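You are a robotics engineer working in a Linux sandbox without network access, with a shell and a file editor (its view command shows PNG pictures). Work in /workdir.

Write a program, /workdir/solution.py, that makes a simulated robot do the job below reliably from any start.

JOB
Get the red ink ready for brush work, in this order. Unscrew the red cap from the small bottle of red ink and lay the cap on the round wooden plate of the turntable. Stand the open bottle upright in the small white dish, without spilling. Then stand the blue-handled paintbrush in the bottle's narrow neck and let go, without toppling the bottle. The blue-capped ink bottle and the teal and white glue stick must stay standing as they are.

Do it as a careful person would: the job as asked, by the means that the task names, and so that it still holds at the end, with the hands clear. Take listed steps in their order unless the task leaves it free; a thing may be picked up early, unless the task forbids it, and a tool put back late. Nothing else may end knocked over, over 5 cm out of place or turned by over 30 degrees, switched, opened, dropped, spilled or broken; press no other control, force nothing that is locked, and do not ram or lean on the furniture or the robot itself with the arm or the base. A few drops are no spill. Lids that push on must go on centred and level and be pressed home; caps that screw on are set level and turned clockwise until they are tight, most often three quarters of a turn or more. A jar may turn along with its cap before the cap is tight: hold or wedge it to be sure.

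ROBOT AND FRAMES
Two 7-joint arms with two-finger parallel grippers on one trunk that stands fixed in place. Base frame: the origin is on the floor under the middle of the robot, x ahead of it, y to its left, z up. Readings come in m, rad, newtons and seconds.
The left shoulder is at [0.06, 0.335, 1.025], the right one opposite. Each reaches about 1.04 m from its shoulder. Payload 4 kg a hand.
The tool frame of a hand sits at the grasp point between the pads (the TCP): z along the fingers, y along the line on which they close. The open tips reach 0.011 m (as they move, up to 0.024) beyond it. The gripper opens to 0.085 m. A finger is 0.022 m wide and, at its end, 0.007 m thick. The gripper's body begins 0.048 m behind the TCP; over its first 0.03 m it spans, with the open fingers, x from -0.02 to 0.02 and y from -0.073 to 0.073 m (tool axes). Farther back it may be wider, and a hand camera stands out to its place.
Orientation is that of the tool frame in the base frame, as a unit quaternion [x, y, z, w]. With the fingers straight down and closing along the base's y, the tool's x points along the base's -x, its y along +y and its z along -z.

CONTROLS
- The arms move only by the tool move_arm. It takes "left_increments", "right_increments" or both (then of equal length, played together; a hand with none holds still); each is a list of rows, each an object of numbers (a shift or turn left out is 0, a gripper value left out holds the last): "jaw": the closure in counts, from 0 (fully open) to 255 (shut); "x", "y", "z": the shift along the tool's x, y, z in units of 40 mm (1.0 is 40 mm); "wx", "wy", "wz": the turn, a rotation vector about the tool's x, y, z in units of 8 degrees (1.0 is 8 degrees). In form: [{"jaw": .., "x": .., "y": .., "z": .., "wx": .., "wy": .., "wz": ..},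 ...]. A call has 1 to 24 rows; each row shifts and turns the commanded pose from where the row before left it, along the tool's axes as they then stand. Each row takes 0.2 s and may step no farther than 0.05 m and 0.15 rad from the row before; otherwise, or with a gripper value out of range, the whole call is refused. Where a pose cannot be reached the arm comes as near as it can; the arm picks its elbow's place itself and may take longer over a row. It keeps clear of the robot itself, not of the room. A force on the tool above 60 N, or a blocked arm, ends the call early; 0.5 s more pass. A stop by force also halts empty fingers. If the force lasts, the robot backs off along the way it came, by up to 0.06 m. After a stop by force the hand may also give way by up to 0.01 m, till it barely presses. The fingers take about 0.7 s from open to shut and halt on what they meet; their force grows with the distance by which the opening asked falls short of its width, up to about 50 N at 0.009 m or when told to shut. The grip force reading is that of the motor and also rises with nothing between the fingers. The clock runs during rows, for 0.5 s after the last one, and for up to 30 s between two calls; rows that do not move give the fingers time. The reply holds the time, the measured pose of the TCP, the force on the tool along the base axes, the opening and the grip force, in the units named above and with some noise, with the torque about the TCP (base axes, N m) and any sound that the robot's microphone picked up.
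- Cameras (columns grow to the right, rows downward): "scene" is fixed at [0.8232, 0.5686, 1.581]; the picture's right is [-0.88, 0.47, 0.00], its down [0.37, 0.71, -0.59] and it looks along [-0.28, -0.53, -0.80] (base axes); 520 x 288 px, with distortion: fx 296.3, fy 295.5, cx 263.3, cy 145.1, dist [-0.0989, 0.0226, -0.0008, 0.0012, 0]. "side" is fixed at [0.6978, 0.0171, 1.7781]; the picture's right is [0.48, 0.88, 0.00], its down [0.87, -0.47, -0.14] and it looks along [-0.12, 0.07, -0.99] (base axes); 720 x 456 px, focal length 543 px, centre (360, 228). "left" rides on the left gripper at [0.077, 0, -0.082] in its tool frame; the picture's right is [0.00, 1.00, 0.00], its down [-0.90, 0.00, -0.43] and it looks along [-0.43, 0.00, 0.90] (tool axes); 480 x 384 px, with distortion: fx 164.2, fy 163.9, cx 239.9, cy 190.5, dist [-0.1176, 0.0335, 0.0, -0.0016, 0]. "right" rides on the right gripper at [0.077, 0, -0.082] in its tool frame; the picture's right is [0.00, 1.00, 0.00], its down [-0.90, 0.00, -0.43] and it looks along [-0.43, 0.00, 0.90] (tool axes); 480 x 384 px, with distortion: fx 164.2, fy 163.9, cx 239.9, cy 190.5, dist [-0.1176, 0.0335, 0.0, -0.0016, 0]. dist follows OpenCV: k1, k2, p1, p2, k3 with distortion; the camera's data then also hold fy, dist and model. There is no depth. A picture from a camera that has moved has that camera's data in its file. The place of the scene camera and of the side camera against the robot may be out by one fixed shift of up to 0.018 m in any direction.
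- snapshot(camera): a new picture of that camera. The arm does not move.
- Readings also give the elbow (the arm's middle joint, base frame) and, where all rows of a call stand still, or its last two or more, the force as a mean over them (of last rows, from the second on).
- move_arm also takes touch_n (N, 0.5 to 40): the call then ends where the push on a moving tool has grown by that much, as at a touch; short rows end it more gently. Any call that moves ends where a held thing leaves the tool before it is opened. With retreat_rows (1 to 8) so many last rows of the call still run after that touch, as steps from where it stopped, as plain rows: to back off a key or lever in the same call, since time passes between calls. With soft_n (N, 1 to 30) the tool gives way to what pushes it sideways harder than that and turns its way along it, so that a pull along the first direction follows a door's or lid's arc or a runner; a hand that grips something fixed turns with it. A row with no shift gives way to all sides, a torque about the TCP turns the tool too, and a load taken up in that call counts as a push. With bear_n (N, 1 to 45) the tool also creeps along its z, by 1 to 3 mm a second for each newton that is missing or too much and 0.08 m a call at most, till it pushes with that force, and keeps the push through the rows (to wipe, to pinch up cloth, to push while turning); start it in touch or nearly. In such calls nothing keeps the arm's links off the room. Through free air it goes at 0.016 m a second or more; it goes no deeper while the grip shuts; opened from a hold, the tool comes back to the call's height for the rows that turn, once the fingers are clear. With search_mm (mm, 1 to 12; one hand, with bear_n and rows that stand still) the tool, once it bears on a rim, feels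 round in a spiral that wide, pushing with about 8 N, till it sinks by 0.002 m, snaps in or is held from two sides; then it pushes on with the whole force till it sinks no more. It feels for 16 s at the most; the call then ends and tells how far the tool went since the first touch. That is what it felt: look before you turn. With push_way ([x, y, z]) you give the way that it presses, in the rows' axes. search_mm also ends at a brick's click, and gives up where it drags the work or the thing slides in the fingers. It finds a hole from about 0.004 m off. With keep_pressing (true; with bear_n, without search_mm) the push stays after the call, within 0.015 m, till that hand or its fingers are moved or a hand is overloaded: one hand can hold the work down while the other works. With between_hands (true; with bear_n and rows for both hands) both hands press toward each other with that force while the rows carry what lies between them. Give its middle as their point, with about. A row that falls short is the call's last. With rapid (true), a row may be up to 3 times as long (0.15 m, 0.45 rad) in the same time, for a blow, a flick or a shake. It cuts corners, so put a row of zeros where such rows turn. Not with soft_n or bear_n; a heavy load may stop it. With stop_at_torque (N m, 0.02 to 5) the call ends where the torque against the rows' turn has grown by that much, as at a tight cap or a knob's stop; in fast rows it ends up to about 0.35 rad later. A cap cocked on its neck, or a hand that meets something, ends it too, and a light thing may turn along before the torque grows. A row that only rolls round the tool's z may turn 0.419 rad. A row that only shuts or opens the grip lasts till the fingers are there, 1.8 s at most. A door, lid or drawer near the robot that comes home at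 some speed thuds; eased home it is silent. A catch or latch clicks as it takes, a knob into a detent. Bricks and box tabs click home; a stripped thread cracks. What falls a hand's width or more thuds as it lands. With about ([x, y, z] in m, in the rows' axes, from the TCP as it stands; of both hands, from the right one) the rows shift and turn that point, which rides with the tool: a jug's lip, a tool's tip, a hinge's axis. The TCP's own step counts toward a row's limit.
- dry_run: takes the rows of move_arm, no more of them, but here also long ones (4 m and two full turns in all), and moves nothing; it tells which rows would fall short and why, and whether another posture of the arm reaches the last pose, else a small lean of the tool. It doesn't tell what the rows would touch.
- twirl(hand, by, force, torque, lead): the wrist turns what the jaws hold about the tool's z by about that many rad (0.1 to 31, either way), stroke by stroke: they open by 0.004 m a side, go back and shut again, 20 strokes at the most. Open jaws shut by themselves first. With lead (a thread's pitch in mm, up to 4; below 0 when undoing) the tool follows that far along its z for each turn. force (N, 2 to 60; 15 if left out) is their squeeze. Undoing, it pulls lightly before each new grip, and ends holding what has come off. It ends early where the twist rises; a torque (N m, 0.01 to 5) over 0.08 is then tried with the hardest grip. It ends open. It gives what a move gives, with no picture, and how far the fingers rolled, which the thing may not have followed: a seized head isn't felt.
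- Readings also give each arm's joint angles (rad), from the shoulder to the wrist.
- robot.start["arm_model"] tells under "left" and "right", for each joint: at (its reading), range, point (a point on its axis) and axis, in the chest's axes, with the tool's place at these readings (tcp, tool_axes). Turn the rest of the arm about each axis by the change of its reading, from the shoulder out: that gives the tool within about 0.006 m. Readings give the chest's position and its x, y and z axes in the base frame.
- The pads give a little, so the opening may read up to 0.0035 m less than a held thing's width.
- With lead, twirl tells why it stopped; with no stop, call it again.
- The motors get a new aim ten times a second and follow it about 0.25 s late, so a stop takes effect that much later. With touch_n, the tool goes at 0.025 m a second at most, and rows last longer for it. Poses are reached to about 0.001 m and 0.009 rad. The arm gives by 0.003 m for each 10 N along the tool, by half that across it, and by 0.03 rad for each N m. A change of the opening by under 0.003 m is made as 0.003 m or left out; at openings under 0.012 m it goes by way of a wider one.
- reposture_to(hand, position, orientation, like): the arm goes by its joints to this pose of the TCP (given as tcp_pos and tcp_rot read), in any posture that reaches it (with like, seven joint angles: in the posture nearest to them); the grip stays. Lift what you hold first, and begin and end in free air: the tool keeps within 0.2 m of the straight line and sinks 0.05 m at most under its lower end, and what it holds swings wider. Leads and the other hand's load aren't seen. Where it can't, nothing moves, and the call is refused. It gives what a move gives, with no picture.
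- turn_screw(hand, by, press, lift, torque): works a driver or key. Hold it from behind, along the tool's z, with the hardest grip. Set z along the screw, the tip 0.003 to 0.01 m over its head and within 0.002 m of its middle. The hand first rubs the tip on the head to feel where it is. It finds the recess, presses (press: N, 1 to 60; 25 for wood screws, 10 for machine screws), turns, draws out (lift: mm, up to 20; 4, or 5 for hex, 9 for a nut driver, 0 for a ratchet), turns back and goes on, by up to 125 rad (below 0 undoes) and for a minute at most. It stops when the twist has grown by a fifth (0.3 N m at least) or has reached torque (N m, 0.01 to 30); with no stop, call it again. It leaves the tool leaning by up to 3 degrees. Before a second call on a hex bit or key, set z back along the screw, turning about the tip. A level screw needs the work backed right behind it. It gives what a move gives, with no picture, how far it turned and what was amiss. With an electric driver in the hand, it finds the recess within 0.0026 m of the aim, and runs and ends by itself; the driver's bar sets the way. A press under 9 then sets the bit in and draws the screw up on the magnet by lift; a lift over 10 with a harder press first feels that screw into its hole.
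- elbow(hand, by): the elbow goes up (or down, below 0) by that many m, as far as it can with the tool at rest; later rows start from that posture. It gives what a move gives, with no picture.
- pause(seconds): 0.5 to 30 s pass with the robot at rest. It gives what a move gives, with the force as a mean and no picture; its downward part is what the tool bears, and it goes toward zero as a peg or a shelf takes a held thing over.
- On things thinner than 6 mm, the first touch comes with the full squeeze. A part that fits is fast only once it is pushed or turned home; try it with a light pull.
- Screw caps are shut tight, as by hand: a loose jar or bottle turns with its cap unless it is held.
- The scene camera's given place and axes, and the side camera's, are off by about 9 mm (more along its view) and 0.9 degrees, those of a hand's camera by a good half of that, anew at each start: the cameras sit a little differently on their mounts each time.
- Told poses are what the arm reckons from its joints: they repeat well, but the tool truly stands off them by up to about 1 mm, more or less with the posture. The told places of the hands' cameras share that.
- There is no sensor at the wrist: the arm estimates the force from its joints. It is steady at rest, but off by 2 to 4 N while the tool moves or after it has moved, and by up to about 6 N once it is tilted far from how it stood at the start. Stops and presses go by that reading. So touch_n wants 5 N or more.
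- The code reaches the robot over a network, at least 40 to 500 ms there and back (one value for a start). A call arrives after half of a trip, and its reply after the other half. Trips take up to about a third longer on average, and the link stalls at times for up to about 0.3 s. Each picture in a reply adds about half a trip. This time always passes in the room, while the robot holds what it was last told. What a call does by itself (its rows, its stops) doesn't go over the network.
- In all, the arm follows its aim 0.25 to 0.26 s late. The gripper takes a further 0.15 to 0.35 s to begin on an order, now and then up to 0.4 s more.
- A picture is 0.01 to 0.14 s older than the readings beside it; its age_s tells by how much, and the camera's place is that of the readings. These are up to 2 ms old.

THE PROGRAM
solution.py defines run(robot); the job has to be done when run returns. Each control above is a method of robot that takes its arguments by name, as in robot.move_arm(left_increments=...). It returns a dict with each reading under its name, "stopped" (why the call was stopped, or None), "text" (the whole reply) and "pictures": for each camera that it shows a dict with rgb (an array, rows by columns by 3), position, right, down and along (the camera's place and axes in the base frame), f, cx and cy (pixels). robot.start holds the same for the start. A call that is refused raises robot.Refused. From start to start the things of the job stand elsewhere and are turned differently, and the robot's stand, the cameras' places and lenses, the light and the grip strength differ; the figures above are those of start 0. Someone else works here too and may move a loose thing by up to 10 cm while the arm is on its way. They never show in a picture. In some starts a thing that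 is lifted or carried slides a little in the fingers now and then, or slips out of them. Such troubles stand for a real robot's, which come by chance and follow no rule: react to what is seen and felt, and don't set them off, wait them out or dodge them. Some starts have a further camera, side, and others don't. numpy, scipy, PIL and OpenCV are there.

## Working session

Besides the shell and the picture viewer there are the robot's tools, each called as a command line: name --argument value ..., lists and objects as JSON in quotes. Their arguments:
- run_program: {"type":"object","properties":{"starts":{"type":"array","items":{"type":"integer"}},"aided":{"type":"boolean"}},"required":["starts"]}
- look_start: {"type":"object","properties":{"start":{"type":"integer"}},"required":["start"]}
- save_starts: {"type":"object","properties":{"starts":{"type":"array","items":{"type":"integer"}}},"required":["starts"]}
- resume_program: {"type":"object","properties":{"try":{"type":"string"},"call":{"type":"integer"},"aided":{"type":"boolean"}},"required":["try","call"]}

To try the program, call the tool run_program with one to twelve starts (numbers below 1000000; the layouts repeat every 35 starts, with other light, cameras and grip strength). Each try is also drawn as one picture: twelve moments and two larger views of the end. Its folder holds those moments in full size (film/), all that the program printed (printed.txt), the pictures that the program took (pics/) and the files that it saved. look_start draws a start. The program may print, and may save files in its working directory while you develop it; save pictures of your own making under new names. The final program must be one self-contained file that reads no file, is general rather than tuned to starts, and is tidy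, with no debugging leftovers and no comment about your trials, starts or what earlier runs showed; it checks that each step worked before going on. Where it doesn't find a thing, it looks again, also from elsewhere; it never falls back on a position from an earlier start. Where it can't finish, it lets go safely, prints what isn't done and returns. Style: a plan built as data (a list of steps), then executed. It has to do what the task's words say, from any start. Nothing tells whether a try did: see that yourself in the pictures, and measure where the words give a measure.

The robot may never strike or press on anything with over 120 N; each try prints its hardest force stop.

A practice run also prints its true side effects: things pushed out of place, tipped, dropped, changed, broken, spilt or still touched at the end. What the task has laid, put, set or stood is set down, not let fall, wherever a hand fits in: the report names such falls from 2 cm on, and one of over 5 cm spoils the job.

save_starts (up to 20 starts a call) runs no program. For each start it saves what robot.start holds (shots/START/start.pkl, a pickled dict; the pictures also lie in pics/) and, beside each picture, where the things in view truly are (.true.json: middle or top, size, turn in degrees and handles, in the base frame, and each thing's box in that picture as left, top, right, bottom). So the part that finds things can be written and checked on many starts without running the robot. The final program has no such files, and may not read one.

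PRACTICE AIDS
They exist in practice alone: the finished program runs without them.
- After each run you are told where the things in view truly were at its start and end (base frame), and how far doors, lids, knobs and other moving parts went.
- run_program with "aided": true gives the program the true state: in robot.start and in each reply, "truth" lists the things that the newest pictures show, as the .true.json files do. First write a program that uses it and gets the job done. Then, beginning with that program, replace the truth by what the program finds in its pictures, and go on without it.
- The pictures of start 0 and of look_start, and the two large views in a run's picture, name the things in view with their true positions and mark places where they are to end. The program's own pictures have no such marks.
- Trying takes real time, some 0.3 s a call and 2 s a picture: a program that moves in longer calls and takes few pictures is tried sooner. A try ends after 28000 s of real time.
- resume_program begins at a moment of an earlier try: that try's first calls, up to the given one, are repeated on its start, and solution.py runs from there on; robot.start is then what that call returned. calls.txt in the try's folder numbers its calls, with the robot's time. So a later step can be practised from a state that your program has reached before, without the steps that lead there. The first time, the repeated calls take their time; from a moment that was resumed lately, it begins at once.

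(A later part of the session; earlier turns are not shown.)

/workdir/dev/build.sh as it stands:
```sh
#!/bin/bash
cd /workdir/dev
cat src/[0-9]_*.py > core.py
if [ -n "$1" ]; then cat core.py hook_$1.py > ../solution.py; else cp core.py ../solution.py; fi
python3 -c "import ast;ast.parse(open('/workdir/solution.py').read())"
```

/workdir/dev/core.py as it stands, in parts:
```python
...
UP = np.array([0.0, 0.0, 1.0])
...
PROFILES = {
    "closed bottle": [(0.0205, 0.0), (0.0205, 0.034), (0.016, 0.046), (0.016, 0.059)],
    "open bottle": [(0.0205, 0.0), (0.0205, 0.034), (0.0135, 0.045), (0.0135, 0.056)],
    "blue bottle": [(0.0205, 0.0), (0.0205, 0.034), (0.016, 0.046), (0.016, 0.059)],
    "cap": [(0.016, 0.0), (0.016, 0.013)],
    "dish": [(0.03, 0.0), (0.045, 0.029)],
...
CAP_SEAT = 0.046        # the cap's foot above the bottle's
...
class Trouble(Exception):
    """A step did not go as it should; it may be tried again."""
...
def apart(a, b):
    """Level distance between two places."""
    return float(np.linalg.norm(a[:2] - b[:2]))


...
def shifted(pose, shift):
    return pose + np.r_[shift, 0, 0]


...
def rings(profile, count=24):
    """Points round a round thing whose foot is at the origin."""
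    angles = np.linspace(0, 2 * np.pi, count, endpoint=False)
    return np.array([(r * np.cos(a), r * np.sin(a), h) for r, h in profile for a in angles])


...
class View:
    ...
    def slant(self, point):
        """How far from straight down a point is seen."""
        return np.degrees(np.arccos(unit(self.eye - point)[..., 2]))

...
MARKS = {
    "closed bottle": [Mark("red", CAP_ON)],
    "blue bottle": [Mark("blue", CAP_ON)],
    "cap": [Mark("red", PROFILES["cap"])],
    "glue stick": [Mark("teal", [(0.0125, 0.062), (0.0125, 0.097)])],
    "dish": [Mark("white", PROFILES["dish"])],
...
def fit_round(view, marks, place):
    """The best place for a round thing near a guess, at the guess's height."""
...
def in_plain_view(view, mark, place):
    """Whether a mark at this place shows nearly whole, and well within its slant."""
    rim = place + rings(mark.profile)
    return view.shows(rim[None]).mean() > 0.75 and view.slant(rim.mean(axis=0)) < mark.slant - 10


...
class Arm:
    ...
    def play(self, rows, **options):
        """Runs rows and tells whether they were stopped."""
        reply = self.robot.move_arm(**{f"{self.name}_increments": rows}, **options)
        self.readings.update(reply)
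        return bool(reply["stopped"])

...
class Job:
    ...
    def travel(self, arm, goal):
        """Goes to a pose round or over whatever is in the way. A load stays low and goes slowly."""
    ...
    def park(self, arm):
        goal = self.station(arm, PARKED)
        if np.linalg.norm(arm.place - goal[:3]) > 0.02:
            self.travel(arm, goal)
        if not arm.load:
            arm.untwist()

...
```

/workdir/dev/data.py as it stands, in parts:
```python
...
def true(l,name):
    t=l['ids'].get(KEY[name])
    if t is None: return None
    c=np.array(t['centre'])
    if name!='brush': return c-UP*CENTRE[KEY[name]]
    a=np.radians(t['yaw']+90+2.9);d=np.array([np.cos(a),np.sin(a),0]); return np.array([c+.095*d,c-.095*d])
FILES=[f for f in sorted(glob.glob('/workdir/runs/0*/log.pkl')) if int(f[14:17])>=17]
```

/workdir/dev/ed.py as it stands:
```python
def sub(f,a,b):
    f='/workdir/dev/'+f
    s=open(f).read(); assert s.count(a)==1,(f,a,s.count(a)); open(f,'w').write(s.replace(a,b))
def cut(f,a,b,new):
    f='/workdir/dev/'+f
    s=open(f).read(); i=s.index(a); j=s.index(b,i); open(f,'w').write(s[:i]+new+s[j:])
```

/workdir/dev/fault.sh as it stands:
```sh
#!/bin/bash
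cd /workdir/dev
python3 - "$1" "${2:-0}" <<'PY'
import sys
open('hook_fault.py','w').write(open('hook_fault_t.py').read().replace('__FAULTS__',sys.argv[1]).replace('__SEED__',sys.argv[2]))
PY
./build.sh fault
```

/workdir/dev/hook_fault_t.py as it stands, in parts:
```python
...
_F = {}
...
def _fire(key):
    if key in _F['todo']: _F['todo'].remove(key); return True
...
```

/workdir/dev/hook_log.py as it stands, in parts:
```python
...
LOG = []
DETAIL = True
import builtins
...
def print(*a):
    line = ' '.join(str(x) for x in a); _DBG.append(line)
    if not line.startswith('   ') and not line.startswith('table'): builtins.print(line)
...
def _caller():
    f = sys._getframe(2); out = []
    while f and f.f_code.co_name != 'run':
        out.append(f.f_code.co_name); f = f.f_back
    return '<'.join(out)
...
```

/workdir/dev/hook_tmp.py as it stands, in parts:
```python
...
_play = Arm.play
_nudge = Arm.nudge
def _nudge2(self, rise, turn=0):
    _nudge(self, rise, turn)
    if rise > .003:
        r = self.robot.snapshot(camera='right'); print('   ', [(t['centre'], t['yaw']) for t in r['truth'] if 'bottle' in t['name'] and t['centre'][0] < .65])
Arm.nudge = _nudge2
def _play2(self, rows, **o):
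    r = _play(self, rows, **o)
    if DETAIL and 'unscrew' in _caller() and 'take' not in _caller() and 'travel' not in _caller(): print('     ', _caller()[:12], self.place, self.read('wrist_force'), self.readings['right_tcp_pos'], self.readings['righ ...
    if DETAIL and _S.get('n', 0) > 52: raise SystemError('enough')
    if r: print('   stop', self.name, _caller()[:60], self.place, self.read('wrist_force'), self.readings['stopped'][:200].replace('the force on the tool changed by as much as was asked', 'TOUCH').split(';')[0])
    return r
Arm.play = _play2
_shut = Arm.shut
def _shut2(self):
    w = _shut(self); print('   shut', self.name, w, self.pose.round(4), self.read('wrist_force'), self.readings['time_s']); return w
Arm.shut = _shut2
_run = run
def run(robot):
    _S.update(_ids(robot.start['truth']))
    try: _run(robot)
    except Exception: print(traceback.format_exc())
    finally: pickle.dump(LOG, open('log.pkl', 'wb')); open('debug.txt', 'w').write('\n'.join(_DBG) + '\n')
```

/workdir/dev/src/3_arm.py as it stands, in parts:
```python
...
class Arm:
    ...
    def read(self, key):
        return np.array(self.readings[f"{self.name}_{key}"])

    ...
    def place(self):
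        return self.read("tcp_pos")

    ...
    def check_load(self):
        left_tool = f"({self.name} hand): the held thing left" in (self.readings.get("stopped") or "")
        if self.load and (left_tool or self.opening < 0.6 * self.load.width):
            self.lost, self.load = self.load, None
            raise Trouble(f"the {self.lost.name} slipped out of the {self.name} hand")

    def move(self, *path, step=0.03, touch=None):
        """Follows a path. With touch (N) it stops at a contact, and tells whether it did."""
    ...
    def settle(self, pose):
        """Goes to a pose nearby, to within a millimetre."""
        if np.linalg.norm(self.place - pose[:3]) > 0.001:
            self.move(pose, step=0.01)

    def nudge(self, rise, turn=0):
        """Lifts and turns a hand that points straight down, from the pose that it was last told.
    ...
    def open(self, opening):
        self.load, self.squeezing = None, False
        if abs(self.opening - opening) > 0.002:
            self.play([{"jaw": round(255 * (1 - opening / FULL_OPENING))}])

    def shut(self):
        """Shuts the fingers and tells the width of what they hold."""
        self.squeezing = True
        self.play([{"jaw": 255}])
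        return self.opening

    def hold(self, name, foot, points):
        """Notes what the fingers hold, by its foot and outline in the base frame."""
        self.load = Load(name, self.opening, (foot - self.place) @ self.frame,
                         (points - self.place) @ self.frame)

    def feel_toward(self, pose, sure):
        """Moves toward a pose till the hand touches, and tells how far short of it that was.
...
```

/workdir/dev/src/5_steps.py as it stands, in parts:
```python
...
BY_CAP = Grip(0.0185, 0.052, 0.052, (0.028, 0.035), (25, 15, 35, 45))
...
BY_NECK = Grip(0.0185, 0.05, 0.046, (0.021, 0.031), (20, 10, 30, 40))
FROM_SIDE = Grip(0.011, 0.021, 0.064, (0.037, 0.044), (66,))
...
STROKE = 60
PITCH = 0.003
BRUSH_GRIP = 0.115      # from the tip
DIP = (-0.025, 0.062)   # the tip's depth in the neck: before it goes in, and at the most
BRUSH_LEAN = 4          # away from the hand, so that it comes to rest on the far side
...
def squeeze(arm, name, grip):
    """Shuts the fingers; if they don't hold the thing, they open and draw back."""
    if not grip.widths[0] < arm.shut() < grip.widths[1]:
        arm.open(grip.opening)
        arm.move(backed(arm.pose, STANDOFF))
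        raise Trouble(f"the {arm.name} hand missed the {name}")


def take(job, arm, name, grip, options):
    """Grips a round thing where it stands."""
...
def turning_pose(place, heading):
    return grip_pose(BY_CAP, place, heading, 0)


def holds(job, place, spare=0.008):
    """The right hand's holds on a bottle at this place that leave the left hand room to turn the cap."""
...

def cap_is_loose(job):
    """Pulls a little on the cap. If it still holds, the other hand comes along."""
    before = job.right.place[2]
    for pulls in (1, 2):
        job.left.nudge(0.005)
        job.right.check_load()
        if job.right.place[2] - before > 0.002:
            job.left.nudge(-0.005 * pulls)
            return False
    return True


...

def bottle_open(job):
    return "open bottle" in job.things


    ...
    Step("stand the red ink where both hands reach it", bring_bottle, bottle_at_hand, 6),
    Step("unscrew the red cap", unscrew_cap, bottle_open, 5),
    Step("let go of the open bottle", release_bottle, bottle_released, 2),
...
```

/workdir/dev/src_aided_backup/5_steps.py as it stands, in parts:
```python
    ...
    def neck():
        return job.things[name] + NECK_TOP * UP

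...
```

```bash
cd /workdir; grep -h "shut left 0.02[0-9]" runs/*/debug.txt | awk '{print $3}' | sort | uniq -c; grep -h "shut left 0.03[0-6]" runs/*/debug.txt | awk '{print $3}' | sort | uniq -c;  grep -h "shut right 0.0[34]" runs/*/debug.txt | awk '{print $3}' | sort | uniq -c; cat dev/hook_fault_t.py; cat dev/src/1_geometry.py
```

```text
      1 0.0248
      1 0.0287
      1 0.0293
      1 0.0304
      1 0.0307
      1 0.0308
     71 0.0311
    265 0.0312
    134 0.0313
     43 0.0314
     83 0.0315
    105 0.0316
    107 0.0317
     10 0.0399
     37 0.04
     10 0.0401
      4 0.0403
      2 0.0405
     12 0.0407
     14 0.0408
     10 0.0409


# ---------------- development hook (truth in place of vision, logging)
import pickle, sys, traceback
np.set_printoptions(suppress=True, precision=4, linewidth=200)
LOG = []
DETAIL = False
import builtins
_DBG = []
def print(*a):
    line = ' '.join(str(x) for x in a); _DBG.append(line)
    if not line.startswith('   ') and not line.startswith('table'): builtins.print(line)
_S = {}
def _caller():
    f = sys._getframe(2); out = []
    while f and f.f_code.co_name != 'run':
        out.append(f.f_code.co_name); f = f.f_back
    return '<'.join(out)
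_look0 = Job.look
class _Spy:
    def __init__(s, r): s._r = r
    def __getattr__(s, k): return getattr(s._r, k)
    def snapshot(s, **k):
        r = s._r.snapshot(**k); _S['_truth'] = r.get('truth'); return r
def _look(self, arm):
    v = _look0(self, arm); pic = v.picture; v.truth = _S['_truth']; v.n = len(LOG)
    small = dict(pic); small['rgb'] = cv2.imencode('.png', np.asarray(pic['rgb']))[1]
    LOG.append(dict(hand=arm.name, pic=small, truth=v.truth, who=_caller(), place=arm.place, frame=arm.frame, opening=arm.opening, table=self.table,
                    things={k: np.array(x) for k, x in self.things.items()}, load=None if not arm.load else tuple(arm.load),
                    other=(self.other(arm).pose, self.other(arm).opening, None if not self.other(arm).load else tuple(self.other(arm).load))))
    _track(v.truth, len(LOG) - 1, _caller())
    return v
Job.look = _look
def _ids(truth):
    out = {}
    for kind, names in (('ink bottle', ('red', 'blue')), ('ink bottle cap', ('cap', 'bluecap'))):
        L = [t for t in truth if t['name'] == kind]
        if names[0] not in _S: 
            if len(L) == 2: L.sort(key=lambda t: -t['centre'][1]); out.update(zip(names, L))
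            continue
        d = lambda t, n: np.linalg.norm(np.subtract(t['centre'], _S[n]['centre']))
        if len(L) == 2: L.sort(key=lambda t: d(t, names[1])); out[names[1]], out[names[0]] = L
        elif L: out[names[1] if d(L[0], names[1]) < .01 else names[0]] = L[0]
    for t in truth:
        k = {'mixing dish': 'dish', 'ink brush': 'brush', 'glue stick': 'glue stick', 'turntable plate': 'plate'}.get(t['name'])
        if k and not (k == 'brush' and t['size'][0] < .0105): out[k] = t
    return out
def _track(truth, n, who):
    if truth is None: return
    I = _ids(truth); LOG[-1]['ids'] = I
    for k, t in I.items():
        if k in _S and k != 'bluecap' and (np.abs(np.subtract(t['centre'], _S[k]['centre'])).max() > .0015 or abs(t.get('tilt', 0) - _S[k].get('tilt', 0)) > 2):
            print('   T', n, who[:40], k, t['centre'], t.get('yaw'), t.get('tilt'))
        _S[k] = t
def _true(name):
    t = _S.get({'closed bottle': 'red', 'open bottle': 'red', 'blue bottle': 'blue'}.get(name, name))
    if t is None: return None
    return np.array(t['centre']) - UP * {'closed bottle': .028, 'open bottle': .028, 'blue bottle': .028, 'cap': .0065, 'dish': .015, 'plate': .038, 'glue stick': .048, 'brush': 0}[name]
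_note = Job.note
def _note2(self, name, view, *a, **k):
    before = self.things.get(name); r = _note(self, name, view, *a, **k); c = _caller()
    if self.things.get(name) is not before or not c.startswith('refresh'):
        T = _true(name); e = None if T is None or name not in self.things else ((self.middle(name) - T) * 1000).round(1)
        print('   note', view.n, c[:50], name, 'seen' if r else 'UNSEEN', 'upd' if self.things.get(name) is not before else '', 'err', e, 'BAD' if r and e is not None and abs(e).max() > 9 else '')
    return r
Job.note = _note2
_locate = locate
def locate(job, views):
    _locate(job, views)
    print('   located table %.4f' % job.table, {k: None if _true(k) is None else ((job.middle(k) - _true(k))[:2] * 1000).round(1).tolist() for k in job.things})
_fh = Job.find_held
def _fh2(self, view, arm):
    b = _fh(self, view, arm); ref = arm.located(arm.load.points[[0, -1]]); T = _true('brush')
    print('   held', view.n, None if b is None else (((b - ref)[0] * 1000).round(1), None if T is None else ((b.mean(0) - T) * 1000).round(1)))
    return b
Job.find_held = _fh2
_play = Arm.play
def _play2(self, rows, **o):
    r = _play(self, rows, **o)
    if DETAIL and 'unscrew' in _caller() and 'take' not in _caller() and 'travel' not in _caller(): print('     ', _caller()[:12], self.place, self.read('wrist_force'), self.readings['right_tcp_pos'], self.readings['left_ft_torque'][2])
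    if r: print('   stop', self.name, _caller()[:60], self.place, self.read('wrist_force'), self.readings['stopped'][:200].replace('the force on the tool changed by as much as was asked', 'TOUCH').split(';')[0])
    return r
Arm.play = _play2
_shut = Arm.shut
def _shut2(self):
    w = _shut(self); print('   shut', self.name, w, self.pose.round(4), self.read('wrist_force'), self.readings['time_s']); return w
Arm.shut = _shut2
_untw = Arm.untwist
def _untw2(self):
    a = self.read('joint angles'); _untw(self); b = self.read('joint angles')
    print('   joints', self.name, a.round(2), *(('->', b.round(2)) if abs(a - b).max() > .05 else ()))
    if abs(a[0]) > 1.2 or a[5] < 0: print('UNTWIST', self.name, a.round(2), b.round(2), _caller()[:50])
Arm.untwist = _untw2
_run = run
def run(robot):
    if 'truth' in robot.start: _S.update(_ids(robot.start['truth']))
    try: _run(_Spy(robot))
    except Exception: print(traceback.format_exc())
    finally: pickle.dump(LOG, open('log.pkl', 'wb')); open('debug.txt', 'w').write('\n'.join(_DBG) + '\n')


# ---------------- fault injection
FAULTS = __FAULTS__
_F = {}
_attempt = attempt
def _shiftbelief(job, names, turn=False):
    rng = _F['rng']
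    for _ in range(50):
        a = rng.uniform(0, 6.28); d = rng.uniform(.04, .1) * np.array([np.cos(a), np.sin(a), 0])
        new = job.middle(names[0]) + d
        if job.gap(new[None] * [1, 1, 0] + job.table * UP, skip=names) > .04 and .55 < new[0] < .82: break
    for n in names: job.things[n] = job.things[n] + d
    if turn:
        m = job.middle(names[0]); job.things[names[0]] = m + Rotation.from_euler('z', rng.uniform(-30, 30), degrees=True).apply(job.things[names[0]] - m)
    print('INJECT belief', names, d.round(3))
def _fire(key):
    if key in _F['todo']: _F['todo'].remove(key); return True
def attempt(job, what, action, *a):
    _F['job'] = job
    if action is bring_bottle and _fire('move closed'): _shiftbelief(job, ['closed bottle'])
    if action is stand_bottle and _fire('move open'): _shiftbelief(job, ['open bottle'])
    if action is stand_bottle and _fire('move dish'): _shiftbelief(job, ['dish'])
    if action is take_brush and _fire('move brush'): _shiftbelief(job, ['brush'], True)
    if action is stand_brush and _fire('move both'): _shiftbelief(job, ['dish', 'open bottle'])
    return _attempt(job, what, action, *a)
_move = Arm.move
def _move2(self, *path, step=0.03, touch=None):
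    c = _caller(); key = self.load and 'drop ' + self.load.name
    if key and c.startswith('travel') and ('set_down' in c or 'aim_brush' in c) and 'face' not in c and _fire(key):
        poses = between([self.pose, *path], step, 7); rng = _F['rng']
        k = int(rng.integers(max(1, len(poses) - 6), len(poses) + 1)) if key == 'drop open bottle' else int(rng.integers(1, len(poses) + 1))
        for first in range(0, max(0, k - 4), 20): self.play(self.rows(poses[first:min(first + 20, k - 4)]))
        first = max(0, k - 4); rows = self.rows(poses[first:k + 2]); w = self.opening
        rows[max(0, k - first - 2)]['jaw'] = round(255 * (1 - (w + .008) / FULL_OPENING))
        self.play(rows); self.heading = poses[k - 1][3]; self.play([{'jaw': 255}])
        print('INJECT', key, k, 'of', len(poses), self.place.round(3))
        self.readings['stopped'] = f'({self.name} hand): the held thing left'; self.check_load()
    return _move(self, *path, step=step, touch=touch)
Arm.move = _move2
_run1 = run
def run(robot):
    _F['rng'] = rng = np.random.default_rng(int(np.asarray(robot.start['pictures']['left']['rgb']).sum()) + __SEED__)
    _F['todo'] = [k for k, p in FAULTS.items() if rng.uniform() < p]
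    _run1(robot)

# ------------------------------------------------------------------ geometry

def unit(vectors):
    return vectors / np.linalg.norm(vectors, axis=-1, keepdims=True)


def apart(a, b):
    """Level distance between two places."""
    return float(np.linalg.norm(a[:2] - b[:2]))


def off_line(point, start, way):
    """A point's distance from a line."""
    return float(np.linalg.norm(np.cross(point - start, way)))


def square_to(vector):
    """Two unit vectors, square to this one and to each other."""
    return np.linalg.svd(vector[None])[2][1:]


def bearing(vector):
    return float(np.degrees(np.arctan2(vector[1], vector[0])))


def axes(pose):
    """The tool's axes, as columns, at one pose or at several."""
    angles = np.asarray(pose)[..., 3:] * [1, -1]
    return Rotation.from_euler("ZY", angles, degrees=True).as_matrix() * [1, -1, -1]


def pose_with(tool_point, place, heading, lean):
    """The pose that brings a point of the tool to a place."""
    pose = np.r_[place, heading, lean]
    pose[:3] -= axes(pose) @ tool_point
    return pose


def shifted(pose, shift):
    return pose + np.r_[shift, 0, 0]


def backed(pose, distance):
    """The pose drawn back along the fingers."""
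    return shifted(pose, -distance * axes(pose)[:, 2])


def between(path, step, turn):
    """Poses along a path, past its first one, at most a step and a turn apart."""
    poses = []
    for a, b in zip(path, path[1:]):
        count = max(np.linalg.norm(b[:3] - a[:3]) / step, np.linalg.norm(b[3:] - a[3:]) / turn, 1)
        poses.extend(np.linspace(a, b, int(np.ceil(count)) + 1)[1:])
    return np.array(poses)


def rings(profile, count=24):
    """Points round a round thing whose foot is at the origin."""
    angles = np.linspace(0, 2 * np.pi, count, endpoint=False)
    return np.array([(r * np.cos(a), r * np.sin(a), h) for r, h in profile for a in angles])


def hand_boxes(opening):
    """The hand's outline in the tool frame, as boxes given by their x, y and z spans."""
    gap = opening / 2
    wide = max(0.062, gap + 0.031)
    finger = [((-0.011, 0.011), (gap, gap + 0.008), (-0.016, 0.022)),
              ((-0.014, 0.014), (gap, gap + 0.024), (-0.03, -0.014))]
    return finger + [(x, (-y[1], -y[0]), z) for x, y, z in finger] + [
        ((-0.02, 0.02), (-wide, wide), (-0.09, -0.03)),
        ((-0.037, 0.037), (-0.037, 0.037), (-0.13, -0.08)),
        ((-0.052, -0.037), (-0.017, 0.017), (-0.12, -0.08)),
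        ((0.04, 0.092), (-0.015, 0.015), (-0.113, -0.076)),
        ((-0.04, 0.08), (-0.045, 0.045), (-0.175, -0.13)),
        ((-0.042, 0.042), (-0.042, 0.042), (-0.35, -0.175))]


@lru_cache(maxsize=None)
def hand_parts(opening_mm):
    """Points on each of the hand's boxes in the tool frame."""
    parts = []
    for box in hand_boxes(opening_mm / 1000):
        spacing = 0.012 if box[2][1] > -0.1 else 0.024
        ticks = [np.linspace(low, high, int((high - low) / spacing) + 2) for low, high in box]
        parts.append(np.array([p for p in product(*ticks) if any(v in span for v, span in zip(p, box))]))
    return parts


def hand_points(opening):
    return np.concatenate(hand_parts(round(1000 * opening)))


def placed(points, poses):
    """Points of the tool in the base frame, for all the poses together."""
    poses = np.atleast_2d(poses)
    return (points @ axes(poses).transpose(0, 2, 1) + poses[:, None, :3]).reshape(-1, 3)
```

```bash
cd /workdir/dev; cp -r src src_v4; python3 - <<'EOF'
from ed import *
f='src/5_steps.py'
cut(f,'def cap_is_loose(job):','def bottle_open(job):','''def put_back(job, pose):
    """The left hand stands the bottle on the table again, and the right one grips it anew."""
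    load = job.right.load
    job.right.open(FROM_SIDE.opening)
    job.left.feel_toward(pose, 0.02)
    squeeze(job.right, load.name, FROM_SIDE)
    job.right.load = load


def cap_comes_off(job):
    """Draws the cap up a little at a time, till it is well clear of the neck. If it is still on,
    the right hand comes along with the first pull, unless the bottle slides in one of the hands."""
    left, right = job.left, job.right
    start, height = left.pose, right.place[2]
    for pull in range(5):
        left.nudge(PULL)
        if not left.grips(BY_CAP.widths):
            raise Trouble("the cap slipped in the left hand")
        came_along = right.place[2] > height + 0.002
        if came_along and pull == 0:
            left.nudge(-PULL)
            return False
        if came_along or not right.grips(FROM_SIDE.widths):
            put_back(job, start)
            return False
    return True


def turn_cap_off(job, pose):
    """Turns the cap stroke by stroke and lifts it off. False if the fingers find the neck bare."""
    left = job.left
    for stroke in range(20):
        if BY_NECK.widths[0] < left.shut() < BY_CAP.widths[0]:
            return False
        if not left.grips(BY_CAP.widths):
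            raise Trouble("the left hand missed the cap")
        climb = PITCH * STROKE / 360 if stroke < 8 else 0
        left.nudge(climb, STROKE)
        if cap_comes_off(job):
            return True
        left.open(0.041)
        # Having let go, the hand rests over the cap's axis.
        pose = np.r_[left.place[:2], pose[2] + climb, pose[3:]]
        left.nudge(0, -STROKE)
        left.settle(pose)
    raise Trouble("the cap does not come off")


def unscrew_cap(job):
    """The right hand holds the bottle while the left takes the cap off."""
    left, right, name = job.left, job.right, "closed bottle"
    if not right.load:
        job.park(left)
        take(job, right, name, FROM_SIDE, lambda: holds(job, job.things[name]))
    pose = turning_pose(job.things[name], right.pose[3] - STROKE / 2)
    job.travel(left, shifted(pose, 0.09 * UP))
    left.open(BY_CAP.opening)
    left.move(shifted(pose, 0.025 * UP))
    if left.feel_toward(pose, 0.003) > 0.005:
        raise Trouble("the left hand met something on its way to the cap")
    taken = turn_cap_off(job, pose)
    cap = left.place - (BY_CAP.depth + BY_CAP.height - CAP_SEAT) * UP
    left.hold("cap", cap, cap + rings(PROFILES["cap"]))
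    job.things["cap"], job.things["open bottle"] = cap, job.things.pop(name)
    right.load = right.load._replace(name="open bottle")
    if not taken:
        left.lose()


''')
sub(f,'PITCH = 0.003\n','PITCH = 0.003\nPULL = 0.007            # to try whether the cap is off\n')
sub(f,'unscrew_cap, bottle_open, 5)','unscrew_cap, bottle_open, 7)')
f='src/3_arm.py'
sub(f,'''            self.lost, self.load = self.load, None
            raise Trouble(f"the {self.lost.name} slipped out of the {self.name} hand")
''','''            self.lose()

    def lose(self):
        self.lost, self.load = self.load, None
        raise Trouble(f"the {self.lost.name} slipped out of the {self.name} hand")
''')
sub(f,'''    def hold(self, name, foot, points):''','''    def grips(self, widths):
        """Whether the fingers press on something within these widths."""
        return widths[0] < self.opening < widths[1] and self.read("gripper_force") > 10

    def hold(self, name, foot, points):''')
EOF
./build.sh log; cat data.py; ls -d ../runs/02[2-8]* | wc -l
```

```text
import sys; sys.path.insert(0,'/workdir/dev')
from core import *; from logs import logs; import glob,pickle,os
np.set_printoptions(suppress=True,precision=4,linewidth=200)
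CENTRE={'red':.028,'blue':.028,'cap':.0065,'dish':.015,'plate':.038,'glue stick':.048}
KEY={'closed bottle':'red','open bottle':'red','blue bottle':'blue','cap':'cap','dish':'dish','plate':'plate','glue stick':'glue stick','brush':'brush'}
def pose_of(l):
    x,y,z=l['frame'].T; return np.r_[l['place'],bearing(y)+90,np.degrees(np.arctan2(x[2],-z[2]))]
def mkview(l,camera=Camera()):
    v=View(l['pic'],camera); v.rgb=l['pic']['rgb']
    for part in hand_parts(round(1000*l['opening'])): v.cover(l['place']+part@l['frame'].T)
    if l['load'] and l['load'][0]!='brush': v.cover(l['place']+l['load'][3]@l['frame'].T)
    pose,op,ld=l['other']
    for part in hand_parts(round(1000*op)): v.cover(placed(part,pose))
    return v
def mounts(f,L):
    c=f.replace('log.pkl','mount.pkl')
    if os.path.exists(c): return {h:(Camera(*m[0]),m[1]) for h,m in pickle.load(open(c,'rb')).items()}
    M={}
    for h in('right','left'):
        P=[l for l in L if l['hand']==h and 'survey' in l['who']][:5]
        M[h]=calibrate([mkview(l) for l in P],np.array([pose_of(l) for l in P]),.77)
    pickle.dump({h:(tuple(m[0]),m[1]) for h,m in M.items()},open(c,'wb')); return M
def load(f):
    L=logs(f); M=mounts(f,L)
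    for l in L: l['view']=mkview(l,M[l['hand']][0])
    return L,np.mean([M[h][1] for h in M])
def true(l,name):
    t=l['ids'].get(KEY[name])
    if t is None: return None
    c=np.array(t['centre'])
    if name!='brush': return c-UP*CENTRE[KEY[name]]
    a=np.radians(t['yaw']+90+2.9);d=np.array([np.cos(a),np.sin(a),0]); return np.array([c+.095*d,c-.095*d])
FILES=[f for f in sorted(glob.glob('/workdir/runs/0*/log.pkl')) if int(f[14:17])>=17]
50
```

```bash
cd /workdir/dev; cat > capfp.py <<'EOF'
from data import *
fp, tp = [], []
for f in [f for f in FILES if int(f[14:17])>=26][:30]:
    L, table = load(f)
    for l in L:
        T = true(l,'open bottle'); v = l['view']
        if T is None or (l['load'] and 'bottle' in l['load'][0]) or (l['other'][2] and 'bottle' in l['other'][2][0]): continue
        if l['hand']!='left': continue
        op = 'open bottle' in l['things']
        p = T + (0.05 if op else 0.046)*UP
        if not in_plain_view(v, MARKS['cap'][0], p): continue
        s = fit_round(v, MARKS['cap'], p)
        (fp if op else tp).append((round(s.score,2), round(float(v.slant(p))), round(1000*apart(s.place,p)), f[14:-8], l['who'][:25]))
fp.sort(reverse=True); tp.sort()
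print(len(fp), np.percentile([x[0] for x in fp],[5,50,75,90,99])); print(*fp[:12],sep='\n')
print(len(tp), np.percentile([x[0] for x in tp],[1,5,25,50,90])); print(*tp[:6],sep='\n')
EOF
time python3 capfp.py
```

```text
254 [-0.01   -0.      0.0275  0.327   0.4047]
(0.42, 31, 21, '027_start75', 'watch<search_views<seek<s')
(0.41, 35, 24, '026_start68', 'stand_brush<attempt')
(0.41, 34, 23, '027_start77', 'stand_brush<attempt')
(0.4, 35, 24, '026_start68', 'stand_brush<attempt')
(0.39, 27, 22, '026_start32', 'watch<withdraw<attempt')
(0.38, 36, 24, '027_start72', 'watch<search_views<seek<s')
(0.38, 33, 25, '028_start86', 'watch<withdraw<attempt')
(0.37, 35, 24, '026_start68', 'views_of_held_brush<check')
(0.37, 35, 24, '026_start66', 'stand_brush<attempt')
(0.37, 35, 23, '026_start68', 'watch<search_views<seek<s')
(0.36, 35, 25, '026_start66', 'stand_brush<attempt')
(0.36, 35, 24, '028_start84', 'views_of_held_brush<check')
156 [0.891  0.9175 0.95   0.96   0.99  ]
(0.83, 39, 1, '027_start72', 'survey<attempt')
(0.88, 4, 2, '027_start72', 'stays<as_planned<close_in')
(0.9, 8, 0, '026_start67', 'stays<set_down<bring_bott')
(0.91, 2, 2, '027_start75', 'stays<as_planned<close_in')
(0.91, 6, 1, '026_start66', 'stays<set_down<bring_bott')
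(0.91, 20, 1, '027_start77', 'search_views<seek<survey<')
real	3m1.169s
user	3m23.791s
sys	0m0.919s
```

```bash
cd /workdir/dev; sed -i 's/^DETAIL = True/DETAIL = False/' hook_log.py; python3 - <<'EOF'
s=open('hook_fault_t.py').read()
add='''_nudge = Arm.nudge
def _jaw(w): return round(255 * (1 - w / FULL_OPENING))
def _nudge2(self, rise, turn=0):
    c = _caller()
    if not (c.startswith('cap_comes_off') and rise > 0): return _nudge(self, rise, turn)
    job = _F['job']; rng = _F['rng']; pull = sys._getframe(1).f_locals['pull']
    if pull == 0: _F['n'] = _F.get('n', 0) + 1
    n = _F['n']
    if pull == 0 and n == 1 and _fire('slide left'):
        self.play([{'jaw': _jaw(.037)}]); _nudge(self, .005); self.play([{'jaw': 255}]); _nudge(self, .002); print('INJECT slide left', self.opening); return
    if pull == 0 and n == 2 and _fire('slide right'):
        job.right.play([{'jaw': _jaw(.047)}]); _nudge(self, rise); job.right.play([{'jaw': 255}]); print('INJECT slide right', job.right.opening); return
    if pull == 0 and n == 3 and _fire('slack left'):
        self.play([{'jaw': _jaw(.037)}]); _nudge(self, rise); print('INJECT slack left', self.opening); return
    if pull == 0 and n == 4 and _fire('slack right'):
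        job.right.play([{'jaw': _jaw(.047)}]); _nudge(self, rise); print('INJECT slack right', job.right.opening); return
    _nudge(self, rise)
    if n >= 6 and pull >= 2 and abs(job.right.place[2] - sys._getframe(1).f_locals['height']) < .001:
        if rng.uniform() < .5 or pull == 4:
            if _fire('drop loose'):
                self.play([{'jaw': _jaw(.04)}]); self.play([{'jaw': 255}]); print('INJECT drop loose at pull', pull); return
        if pull == 4 and _fire('drop beside'):
            a = rng.uniform(-1.2, 1.2) + np.radians(job.right.pose[3]); d = rng.uniform(.02, .05) * np.array([np.cos(a), np.sin(a), 0]); p = self.pose
            self.move(shifted(p, d)); self.play([{'jaw': _jaw(.04)}]); self.play([{'jaw': 255}]); self.move(p); print('INJECT drop beside', d.round(3))
Arm.nudge = _nudge2
_put_back = put_back
def put_back(job, pose):
    print('put_back', sys._getframe(1).f_locals['pull'], round(job.right.place[2] - sys._getframe(1).f_locals['height'], 4)); _put_back(job, pose)
_run1 = run
'''
assert s.count('_run1 = run\n')==1
open('hook_fault_t.py','w').write(s.replace('_run1 = run\n',add))
EOF
./fault.sh "{'slide left':.6,'slide right':.6,'slack left':.5,'slack right':.5,'drop loose':.7,'drop beside':.6}" 1
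```

```text
(no output)
```

run_program --starts '[92,93,94,95,96,97]' --aided true

```text
start 92: the program ran to its end; ended at 328 s after 245 calls; force stops 0; side effects: none; picture: runs/033_start92/film.png
truly, at the start (base frame, m): ink bottle middle [0.72, -0.05, 0.778], turned -90.0 degrees; turntable top [0.65, 0.33, 0.795], turned -90.0 degrees; mixing dish middle [0.757, 0.174, 0.765], turned -96.0 degrees; ink brush middle [0.67, -0.26, 0.755], turned -90.0 degrees; ink bottle middle [0.76, -0.16, 0.778], turned -90.0 degrees; glue stick middle [0.636, 0.132, 0.798], turned -33.0 degrees; turntable plate middle [0.65, 0.33, 0.788], turned to -0.0 degrees (shut 0.0, open 360.0); ink bottle cap middle [0.72, -0.05, 0.803], turned -90.0 degrees; ink bottle cap middle [0.76, -0.16, 0.803], turned -90.0 degrees
truly, at the end (base frame, m): ink bottle middle [0.758, 0.173, 0.785], turned -93.0 degrees; turntable top [0.65, 0.33, 0.795], turned -90.0 degrees; mixing dish middle [0.757, 0.174, 0.765], turned -96.0 degrees; ink brush middle [0.771, 0.185, 0.849], turned -158.0 degrees; ink bottle middle [0.76, -0.16, 0.778], turned -90.0 degrees; glue stick middle [0.636, 0.133, 0.798], turned -34.0 degrees; ink bottle cap middle [0.653, 0.33, 0.801], turned -111.0 degrees; turntable plate middle [0.65, 0.33, 0.788], turned to 0.2 degrees (shut 0.0, open 360.0); ink bottle cap middle [0.76, -0.16, 0.803], turned -90.0 degrees
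truly, parts that move: turntable plate turns from 0 (shut) to 360 (open) degrees: -0 at the start, -0 to 0.2 on the way, 0.2 at the end
INJECT slide right 0.0409
put_back 1 0.0039
INJECT slack left 0.0372
While trying to unscrew the red cap: the cap slipped in the left hand.
INJECT drop loose at pull 4
While trying to unscrew the red cap: the cap slipped in the left hand.
While trying to unscrew the red cap: the cap slipped out of the left hand.
The job is done.

start 93: the program ran to its end; ended at 500 s after 300 calls; force stops 0; side effects: none; picture: runs/033_start93/film.png
truly, at the start (base frame, m): ink bottle middle [0.72, 0.0, 0.778], turned -90.0 degrees; turntable top [0.65, 0.38, 0.795], turned -90.0 degrees; mixing dish middle [0.757, 0.207, 0.765], turned 132.0 degrees; ink brush middle [0.67, -0.21, 0.755], turned -90.0 degrees; ink bottle middle [0.76, -0.11, 0.778], turned -90.0 degrees; glue stick middle [0.57, 0.206, 0.798], turned 1.0 degrees; ink bottle cap middle [0.72, 0.0, 0.803], turned -90.0 degrees; turntable plate middle [0.65, 0.38, 0.788], turned to -0.0 degrees (shut 0.0, open 360.0); ink bottle cap middle [0.76, -0.11, 0.803], turned -90.0 degrees
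truly, at the end (base frame, m): ink bottle middle [0.758, 0.206, 0.785], turned -91.0 degrees; turntable top [0.65, 0.38, 0.795], turned -90.0 degrees; mixing dish middle [0.757, 0.207, 0.765], turned 132.0 degrees; ink brush middle [0.775, 0.215, 0.849], turned 180.0 degrees; ink bottle middle [0.76, -0.11, 0.778], turned -90.0 degrees; glue stick middle [0.57, 0.206, 0.798], turned 1.0 degrees; ink bottle cap middle [0.652, 0.379, 0.801], turned 167.0 degrees; turntable plate middle [0.65, 0.38, 0.788], turned to -0.3 degrees (shut 0.0, open 360.0)
truly, parts that move: turntable plate turns from 0 (shut) to 360 (open) degrees: -0 at the start, -0.3 to -0 on the way, -0.3 at the end
INJECT slide left 0.0312
put_back 1 0.005
INJECT slide right 0.04
put_back 1 0.0044
put_back 1 0.0055
While trying to unscrew the red cap: the right hand missed the closed bottle.
INJECT drop loose at pull 3
While trying to unscrew the red cap: the cap slipped in the left hand.
INJECT drop beside [0.007 0.038 0.   ]
While trying to unscrew the red cap: the cap slipped in the left hand.
While trying to unscrew the red cap: the cap slipped out of the left hand.
The job is done.

start 94: the program ran to its end; ended at 294 s after 197 calls; force stops 0; side effects: ink red tipped; picture: runs/033_start94/film.png
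truly, at the start (base frame, m): ink bottle middle [0.67, -0.05, 0.778], turned -90.0 degrees; turntable top [0.6, 0.33, 0.795], turned -90.0 degrees; mixing dish middle [0.541, 0.126, 0.765], turned -65.0 degrees; ink brush middle [0.62, -0.26, 0.755], turned -90.0 degrees; ink bottle middle [0.71, -0.16, 0.778], turned -90.0 degrees; glue stick middle [0.522, 0.219, 0.798], turned -14.0 degrees; turntable plate middle [0.6, 0.33, 0.788], turned to -0.0 degrees (shut 0.0, open 360.0); ink bottle cap middle [0.71, -0.16, 0.803], turned -90.0 degrees; ink bottle cap middle [0.67, -0.05, 0.803], turned -90.0 degrees; model turntable middle [0.6, 0.33, 0.765], turned -90.0 degrees
truly, at the end (base frame, m): ink bottle middle [0.621, -0.054, 0.771], turned -44.0 degrees; turntable top [0.6, 0.33, 0.795], turned -90.0 degrees; mixing dish middle [0.541, 0.126, 0.765], turned -65.0 degrees; ink brush middle [0.62, -0.26, 0.755], turned -90.0 degrees; ink bottle middle [0.71, -0.16, 0.778], turned -90.0 degrees; glue stick middle [0.522, 0.219, 0.798], turned -14.0 degrees; turntable plate middle [0.6, 0.33, 0.788], turned to -0.0 degrees (shut 0.0, open 360.0); ink bottle cap middle [0.71, -0.16, 0.803], turned -90.0 degrees
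truly, parts that move: turntable plate turns from 0 (shut) to 360 (open) degrees: -0 at the start, -0 to -0 on the way, -0 at the end
put_back 1 0.0026
INJECT slide right 0.0407
put_back 1 0.0041
INJECT slack right 0.0467
put_back 0 -0.0003
While trying to unscrew the red cap: the left hand missed the cap.
While trying to regroup: the left hand did not get where it was sent.
While trying to unscrew the red cap: the left hand was stopped.
While trying to unscrew the red cap: the left hand missed the cap.
While trying to unscrew the red cap: the left hand met something on its way to the cap.
While trying to unscrew the red cap: the left hand missed the cap.
While trying to unscrew the red cap: the left hand missed the cap.
While trying to unscrew the red cap: the left hand missed the cap.
Not done: unscrew the red cap; let go of the open bottle; lay the cap on the turntable's plate; stand the open bottle in the dish; take up the brush; stand the brush in the bottle's neck; draw the hands back and check the work.

start 95: the program ran to its end; ended at 423 s after 298 calls; force stops 0; side effects: none; picture: runs/033_start95/film.png
truly, at the start (base frame, m): ink bottle middle [0.72, -0.1, 0.778], turned -90.0 degrees; turntable top [0.65, 0.28, 0.795], turned -90.0 degrees; mixing dish middle [0.748, 0.024, 0.765], turned -31.0 degrees; ink brush middle [0.67, -0.31, 0.755], turned -90.0 degrees; ink bottle middle [0.76, -0.21, 0.778], turned -90.0 degrees; glue stick middle [0.593, 0.094, 0.798], turned -50.0 degrees; ink bottle cap middle [0.72, -0.1, 0.803], turned -90.0 degrees; ink bottle cap middle [0.76, -0.21, 0.803], turned -90.0 degrees; turntable plate middle [0.65, 0.28, 0.788], turned to -0.0 degrees (shut 0.0, open 360.0); model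 turntable middle [0.65, 0.28, 0.765], turned -90.0 degrees
truly, at the end (base frame, m): ink bottle middle [0.749, 0.022, 0.785], turned -87.0 degrees; turntable top [0.65, 0.28, 0.795], turned -90.0 degrees; mixing dish middle [0.748, 0.024, 0.765], turned -31.0 degrees; ink brush middle [0.765, 0.031, 0.849], turned -130.0 degrees; ink bottle middle [0.76, -0.21, 0.778], turned -90.0 degrees; glue stick middle [0.593, 0.094, 0.798], turned -50.0 degrees; ink bottle cap middle [0.653, 0.277, 0.801], turned 45.0 degrees; turntable plate middle [0.65, 0.28, 0.788], turned to 0.1 degrees (shut 0.0, open 360.0); ink bottle cap middle [0.76, -0.21, 0.803], turned -90.0 degrees
truly, parts that move: turntable plate turns from 0 (shut) to 360 (open) degrees: -0 at the start, -0 to 0.1 on the way, 0.1 at the end
INJECT slide left 0.0316
put_back 1 0.0033
While trying to unscrew the red cap: the cap slipped in the left hand.
INJECT drop beside [-0.004  0.032  0.   ]
While trying to unscrew the red cap: the cap slipped in the left hand.
While trying to unscrew the red cap: the cap slipped out of the left hand.
While trying to stand the brush in the bottle's neck: the brush slipped out of the right hand.
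While trying to take up the brush: the brush slipped out of the right hand.
The job is done.

start 96: the program ran to its end; ended at 281 s after 170 calls; force stops 0; side effects: none; picture: runs/033_start96/film.png
truly, at the start (base frame, m): ink bottle middle [0.72, -0.1, 0.778], turned -90.0 degrees; turntable top [0.65, 0.28, 0.795], turned -90.0 degrees; mixing dish middle [0.609, -0.036, 0.765], turned -89.0 degrees; ink brush middle [0.67, -0.31, 0.755], turned -90.0 degrees; ink bottle middle [0.76, -0.21, 0.778], turned -90.0 degrees; glue stick middle [0.68, 0.128, 0.798], turned 116.0 degrees; turntable plate middle [0.65, 0.28, 0.788], turned to -0.0 degrees (shut 0.0, open 360.0); ink bottle cap middle [0.72, -0.1, 0.803], turned -90.0 degrees
truly, at the end (base frame, m): ink bottle middle [0.596, 0.103, 0.778], turned -91.0 degrees; turntable top [0.65, 0.28, 0.795], turned -90.0 degrees; mixing dish middle [0.609, -0.036, 0.765], turned -89.0 degrees; ink brush middle [0.67, -0.31, 0.755], turned -90.0 degrees; ink bottle middle [0.76, -0.21, 0.778], turned -90.0 degrees; glue stick middle [0.68, 0.128, 0.798], turned 116.0 degrees; turntable plate middle [0.65, 0.28, 0.788], turned to -0.0 degrees (shut 0.0, open 360.0); ink bottle cap middle [0.612, 0.151, 0.756], turned 70.0 degrees; ink bottle cap middle [0.76, -0.21, 0.803], turned -90.0 degrees
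truly, parts that move: turntable plate turns from 0 (shut) to 360 (open) degrees: -0 at the start, -0 to -0 on the way, -0 at the end
INJECT slide left 0.0316
put_back 1 0.0053
INJECT drop loose at pull 3
While trying to unscrew the red cap: the cap slipped in the left hand.
INJECT drop beside [0.034 0.027 0.   ]
While trying to unscrew the red cap: the cap slipped in the left hand.
While trying to unscrew the red cap: the cap slipped out of the left hand.
While trying to lay the cap on the turntable's plate: the left hand has no room or no reach to take the cap.
While trying to lay the cap on the turntable's plate: the left hand has no room or no reach to take the cap.
While trying to lay the cap on the turntable's plate: the left hand has no room or no reach to take the cap.
While trying to lay the cap on the turntable's plate: the left hand has no room or no reach to take the cap.
While trying to lay the cap on the turntable's plate: the left hand has no room or no reach to take the cap.
While trying to lay the cap on the turntable's plate: the left hand has no room or no reach to take the cap.
Not done: lay the cap on the turntable's plate; stand the open bottle in the dish; take up the brush; stand the brush in the bottle's neck; draw the hands back and check the work.

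start 97: the program ran to its end; ended at 267 s after 189 calls; force stops 0; side effects: none; picture: runs/033_start97/film.png
truly, at the start (base frame, m): ink bottle middle [0.77, 0.0, 0.778], turned -90.0 degrees; turntable top [0.7, 0.38, 0.795], turned -90.0 degrees; mixing dish middle [0.641, 0.134, 0.765], turned 149.0 degrees; ink brush middle [0.72, -0.21, 0.755], turned -90.0 degrees; ink bottle middle [0.81, -0.11, 0.778], turned -90.0 degrees; glue stick middle [0.765, 0.152, 0.798], turned 118.0 degrees; ink bottle cap middle [0.81, -0.11, 0.803], turned -90.0 degrees; ink bottle cap middle [0.77, 0.0, 0.803], turned -90.0 degrees
truly, at the end (base frame, m): ink bottle middle [0.688, 0.036, 0.778], turned -90.0 degrees; turntable top [0.7, 0.38, 0.795], turned -90.0 degrees; mixing dish middle [0.641, 0.134, 0.765], turned 149.0 degrees; ink brush middle [0.72, -0.21, 0.755], turned -90.0 degrees; ink bottle middle [0.81, -0.11, 0.778], turned -90.0 degrees; glue stick middle [0.765, 0.152, 0.798], turned 118.0 degrees; turntable plate middle [0.7, 0.38, 0.788], turned to -0.0 degrees (shut 0.0, open 360.0); model turntable middle [0.7, 0.38, 0.765], turned -90.0 degrees
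truly, parts that move: turntable plate turns from 0 (shut) to 360 (open) degrees: -0 at the start, -0 to -0 on the way, -0 at the end
INJECT slide left 0.0312
put_back 1 0.0059
INJECT slack left 0.0372
While trying to unscrew the red cap: the cap slipped in the left hand.
INJECT slack right 0.0471
put_back 0 -0.0001
put_back 1 0.0049
While trying to unscrew the red cap: the left hand missed the cap.
While trying to unscrew the red cap: the left hand met something on its way to the cap.
While trying to unscrew the red cap: the left hand met something on its way to the cap.
While trying to unscrew the red cap: the left hand met something on its way to the cap.
While trying to unscrew the red cap: the left hand met something on its way to the cap.
While trying to unscrew the red cap: the left hand met something on its way to the cap.
Not done: unscrew the red cap; let go of the open bottle; lay the cap on the turntable's plate; stand the open bottle in the dish; take up the brush; stand the brush in the bottle's neck; draw the hands back and check the work.
```

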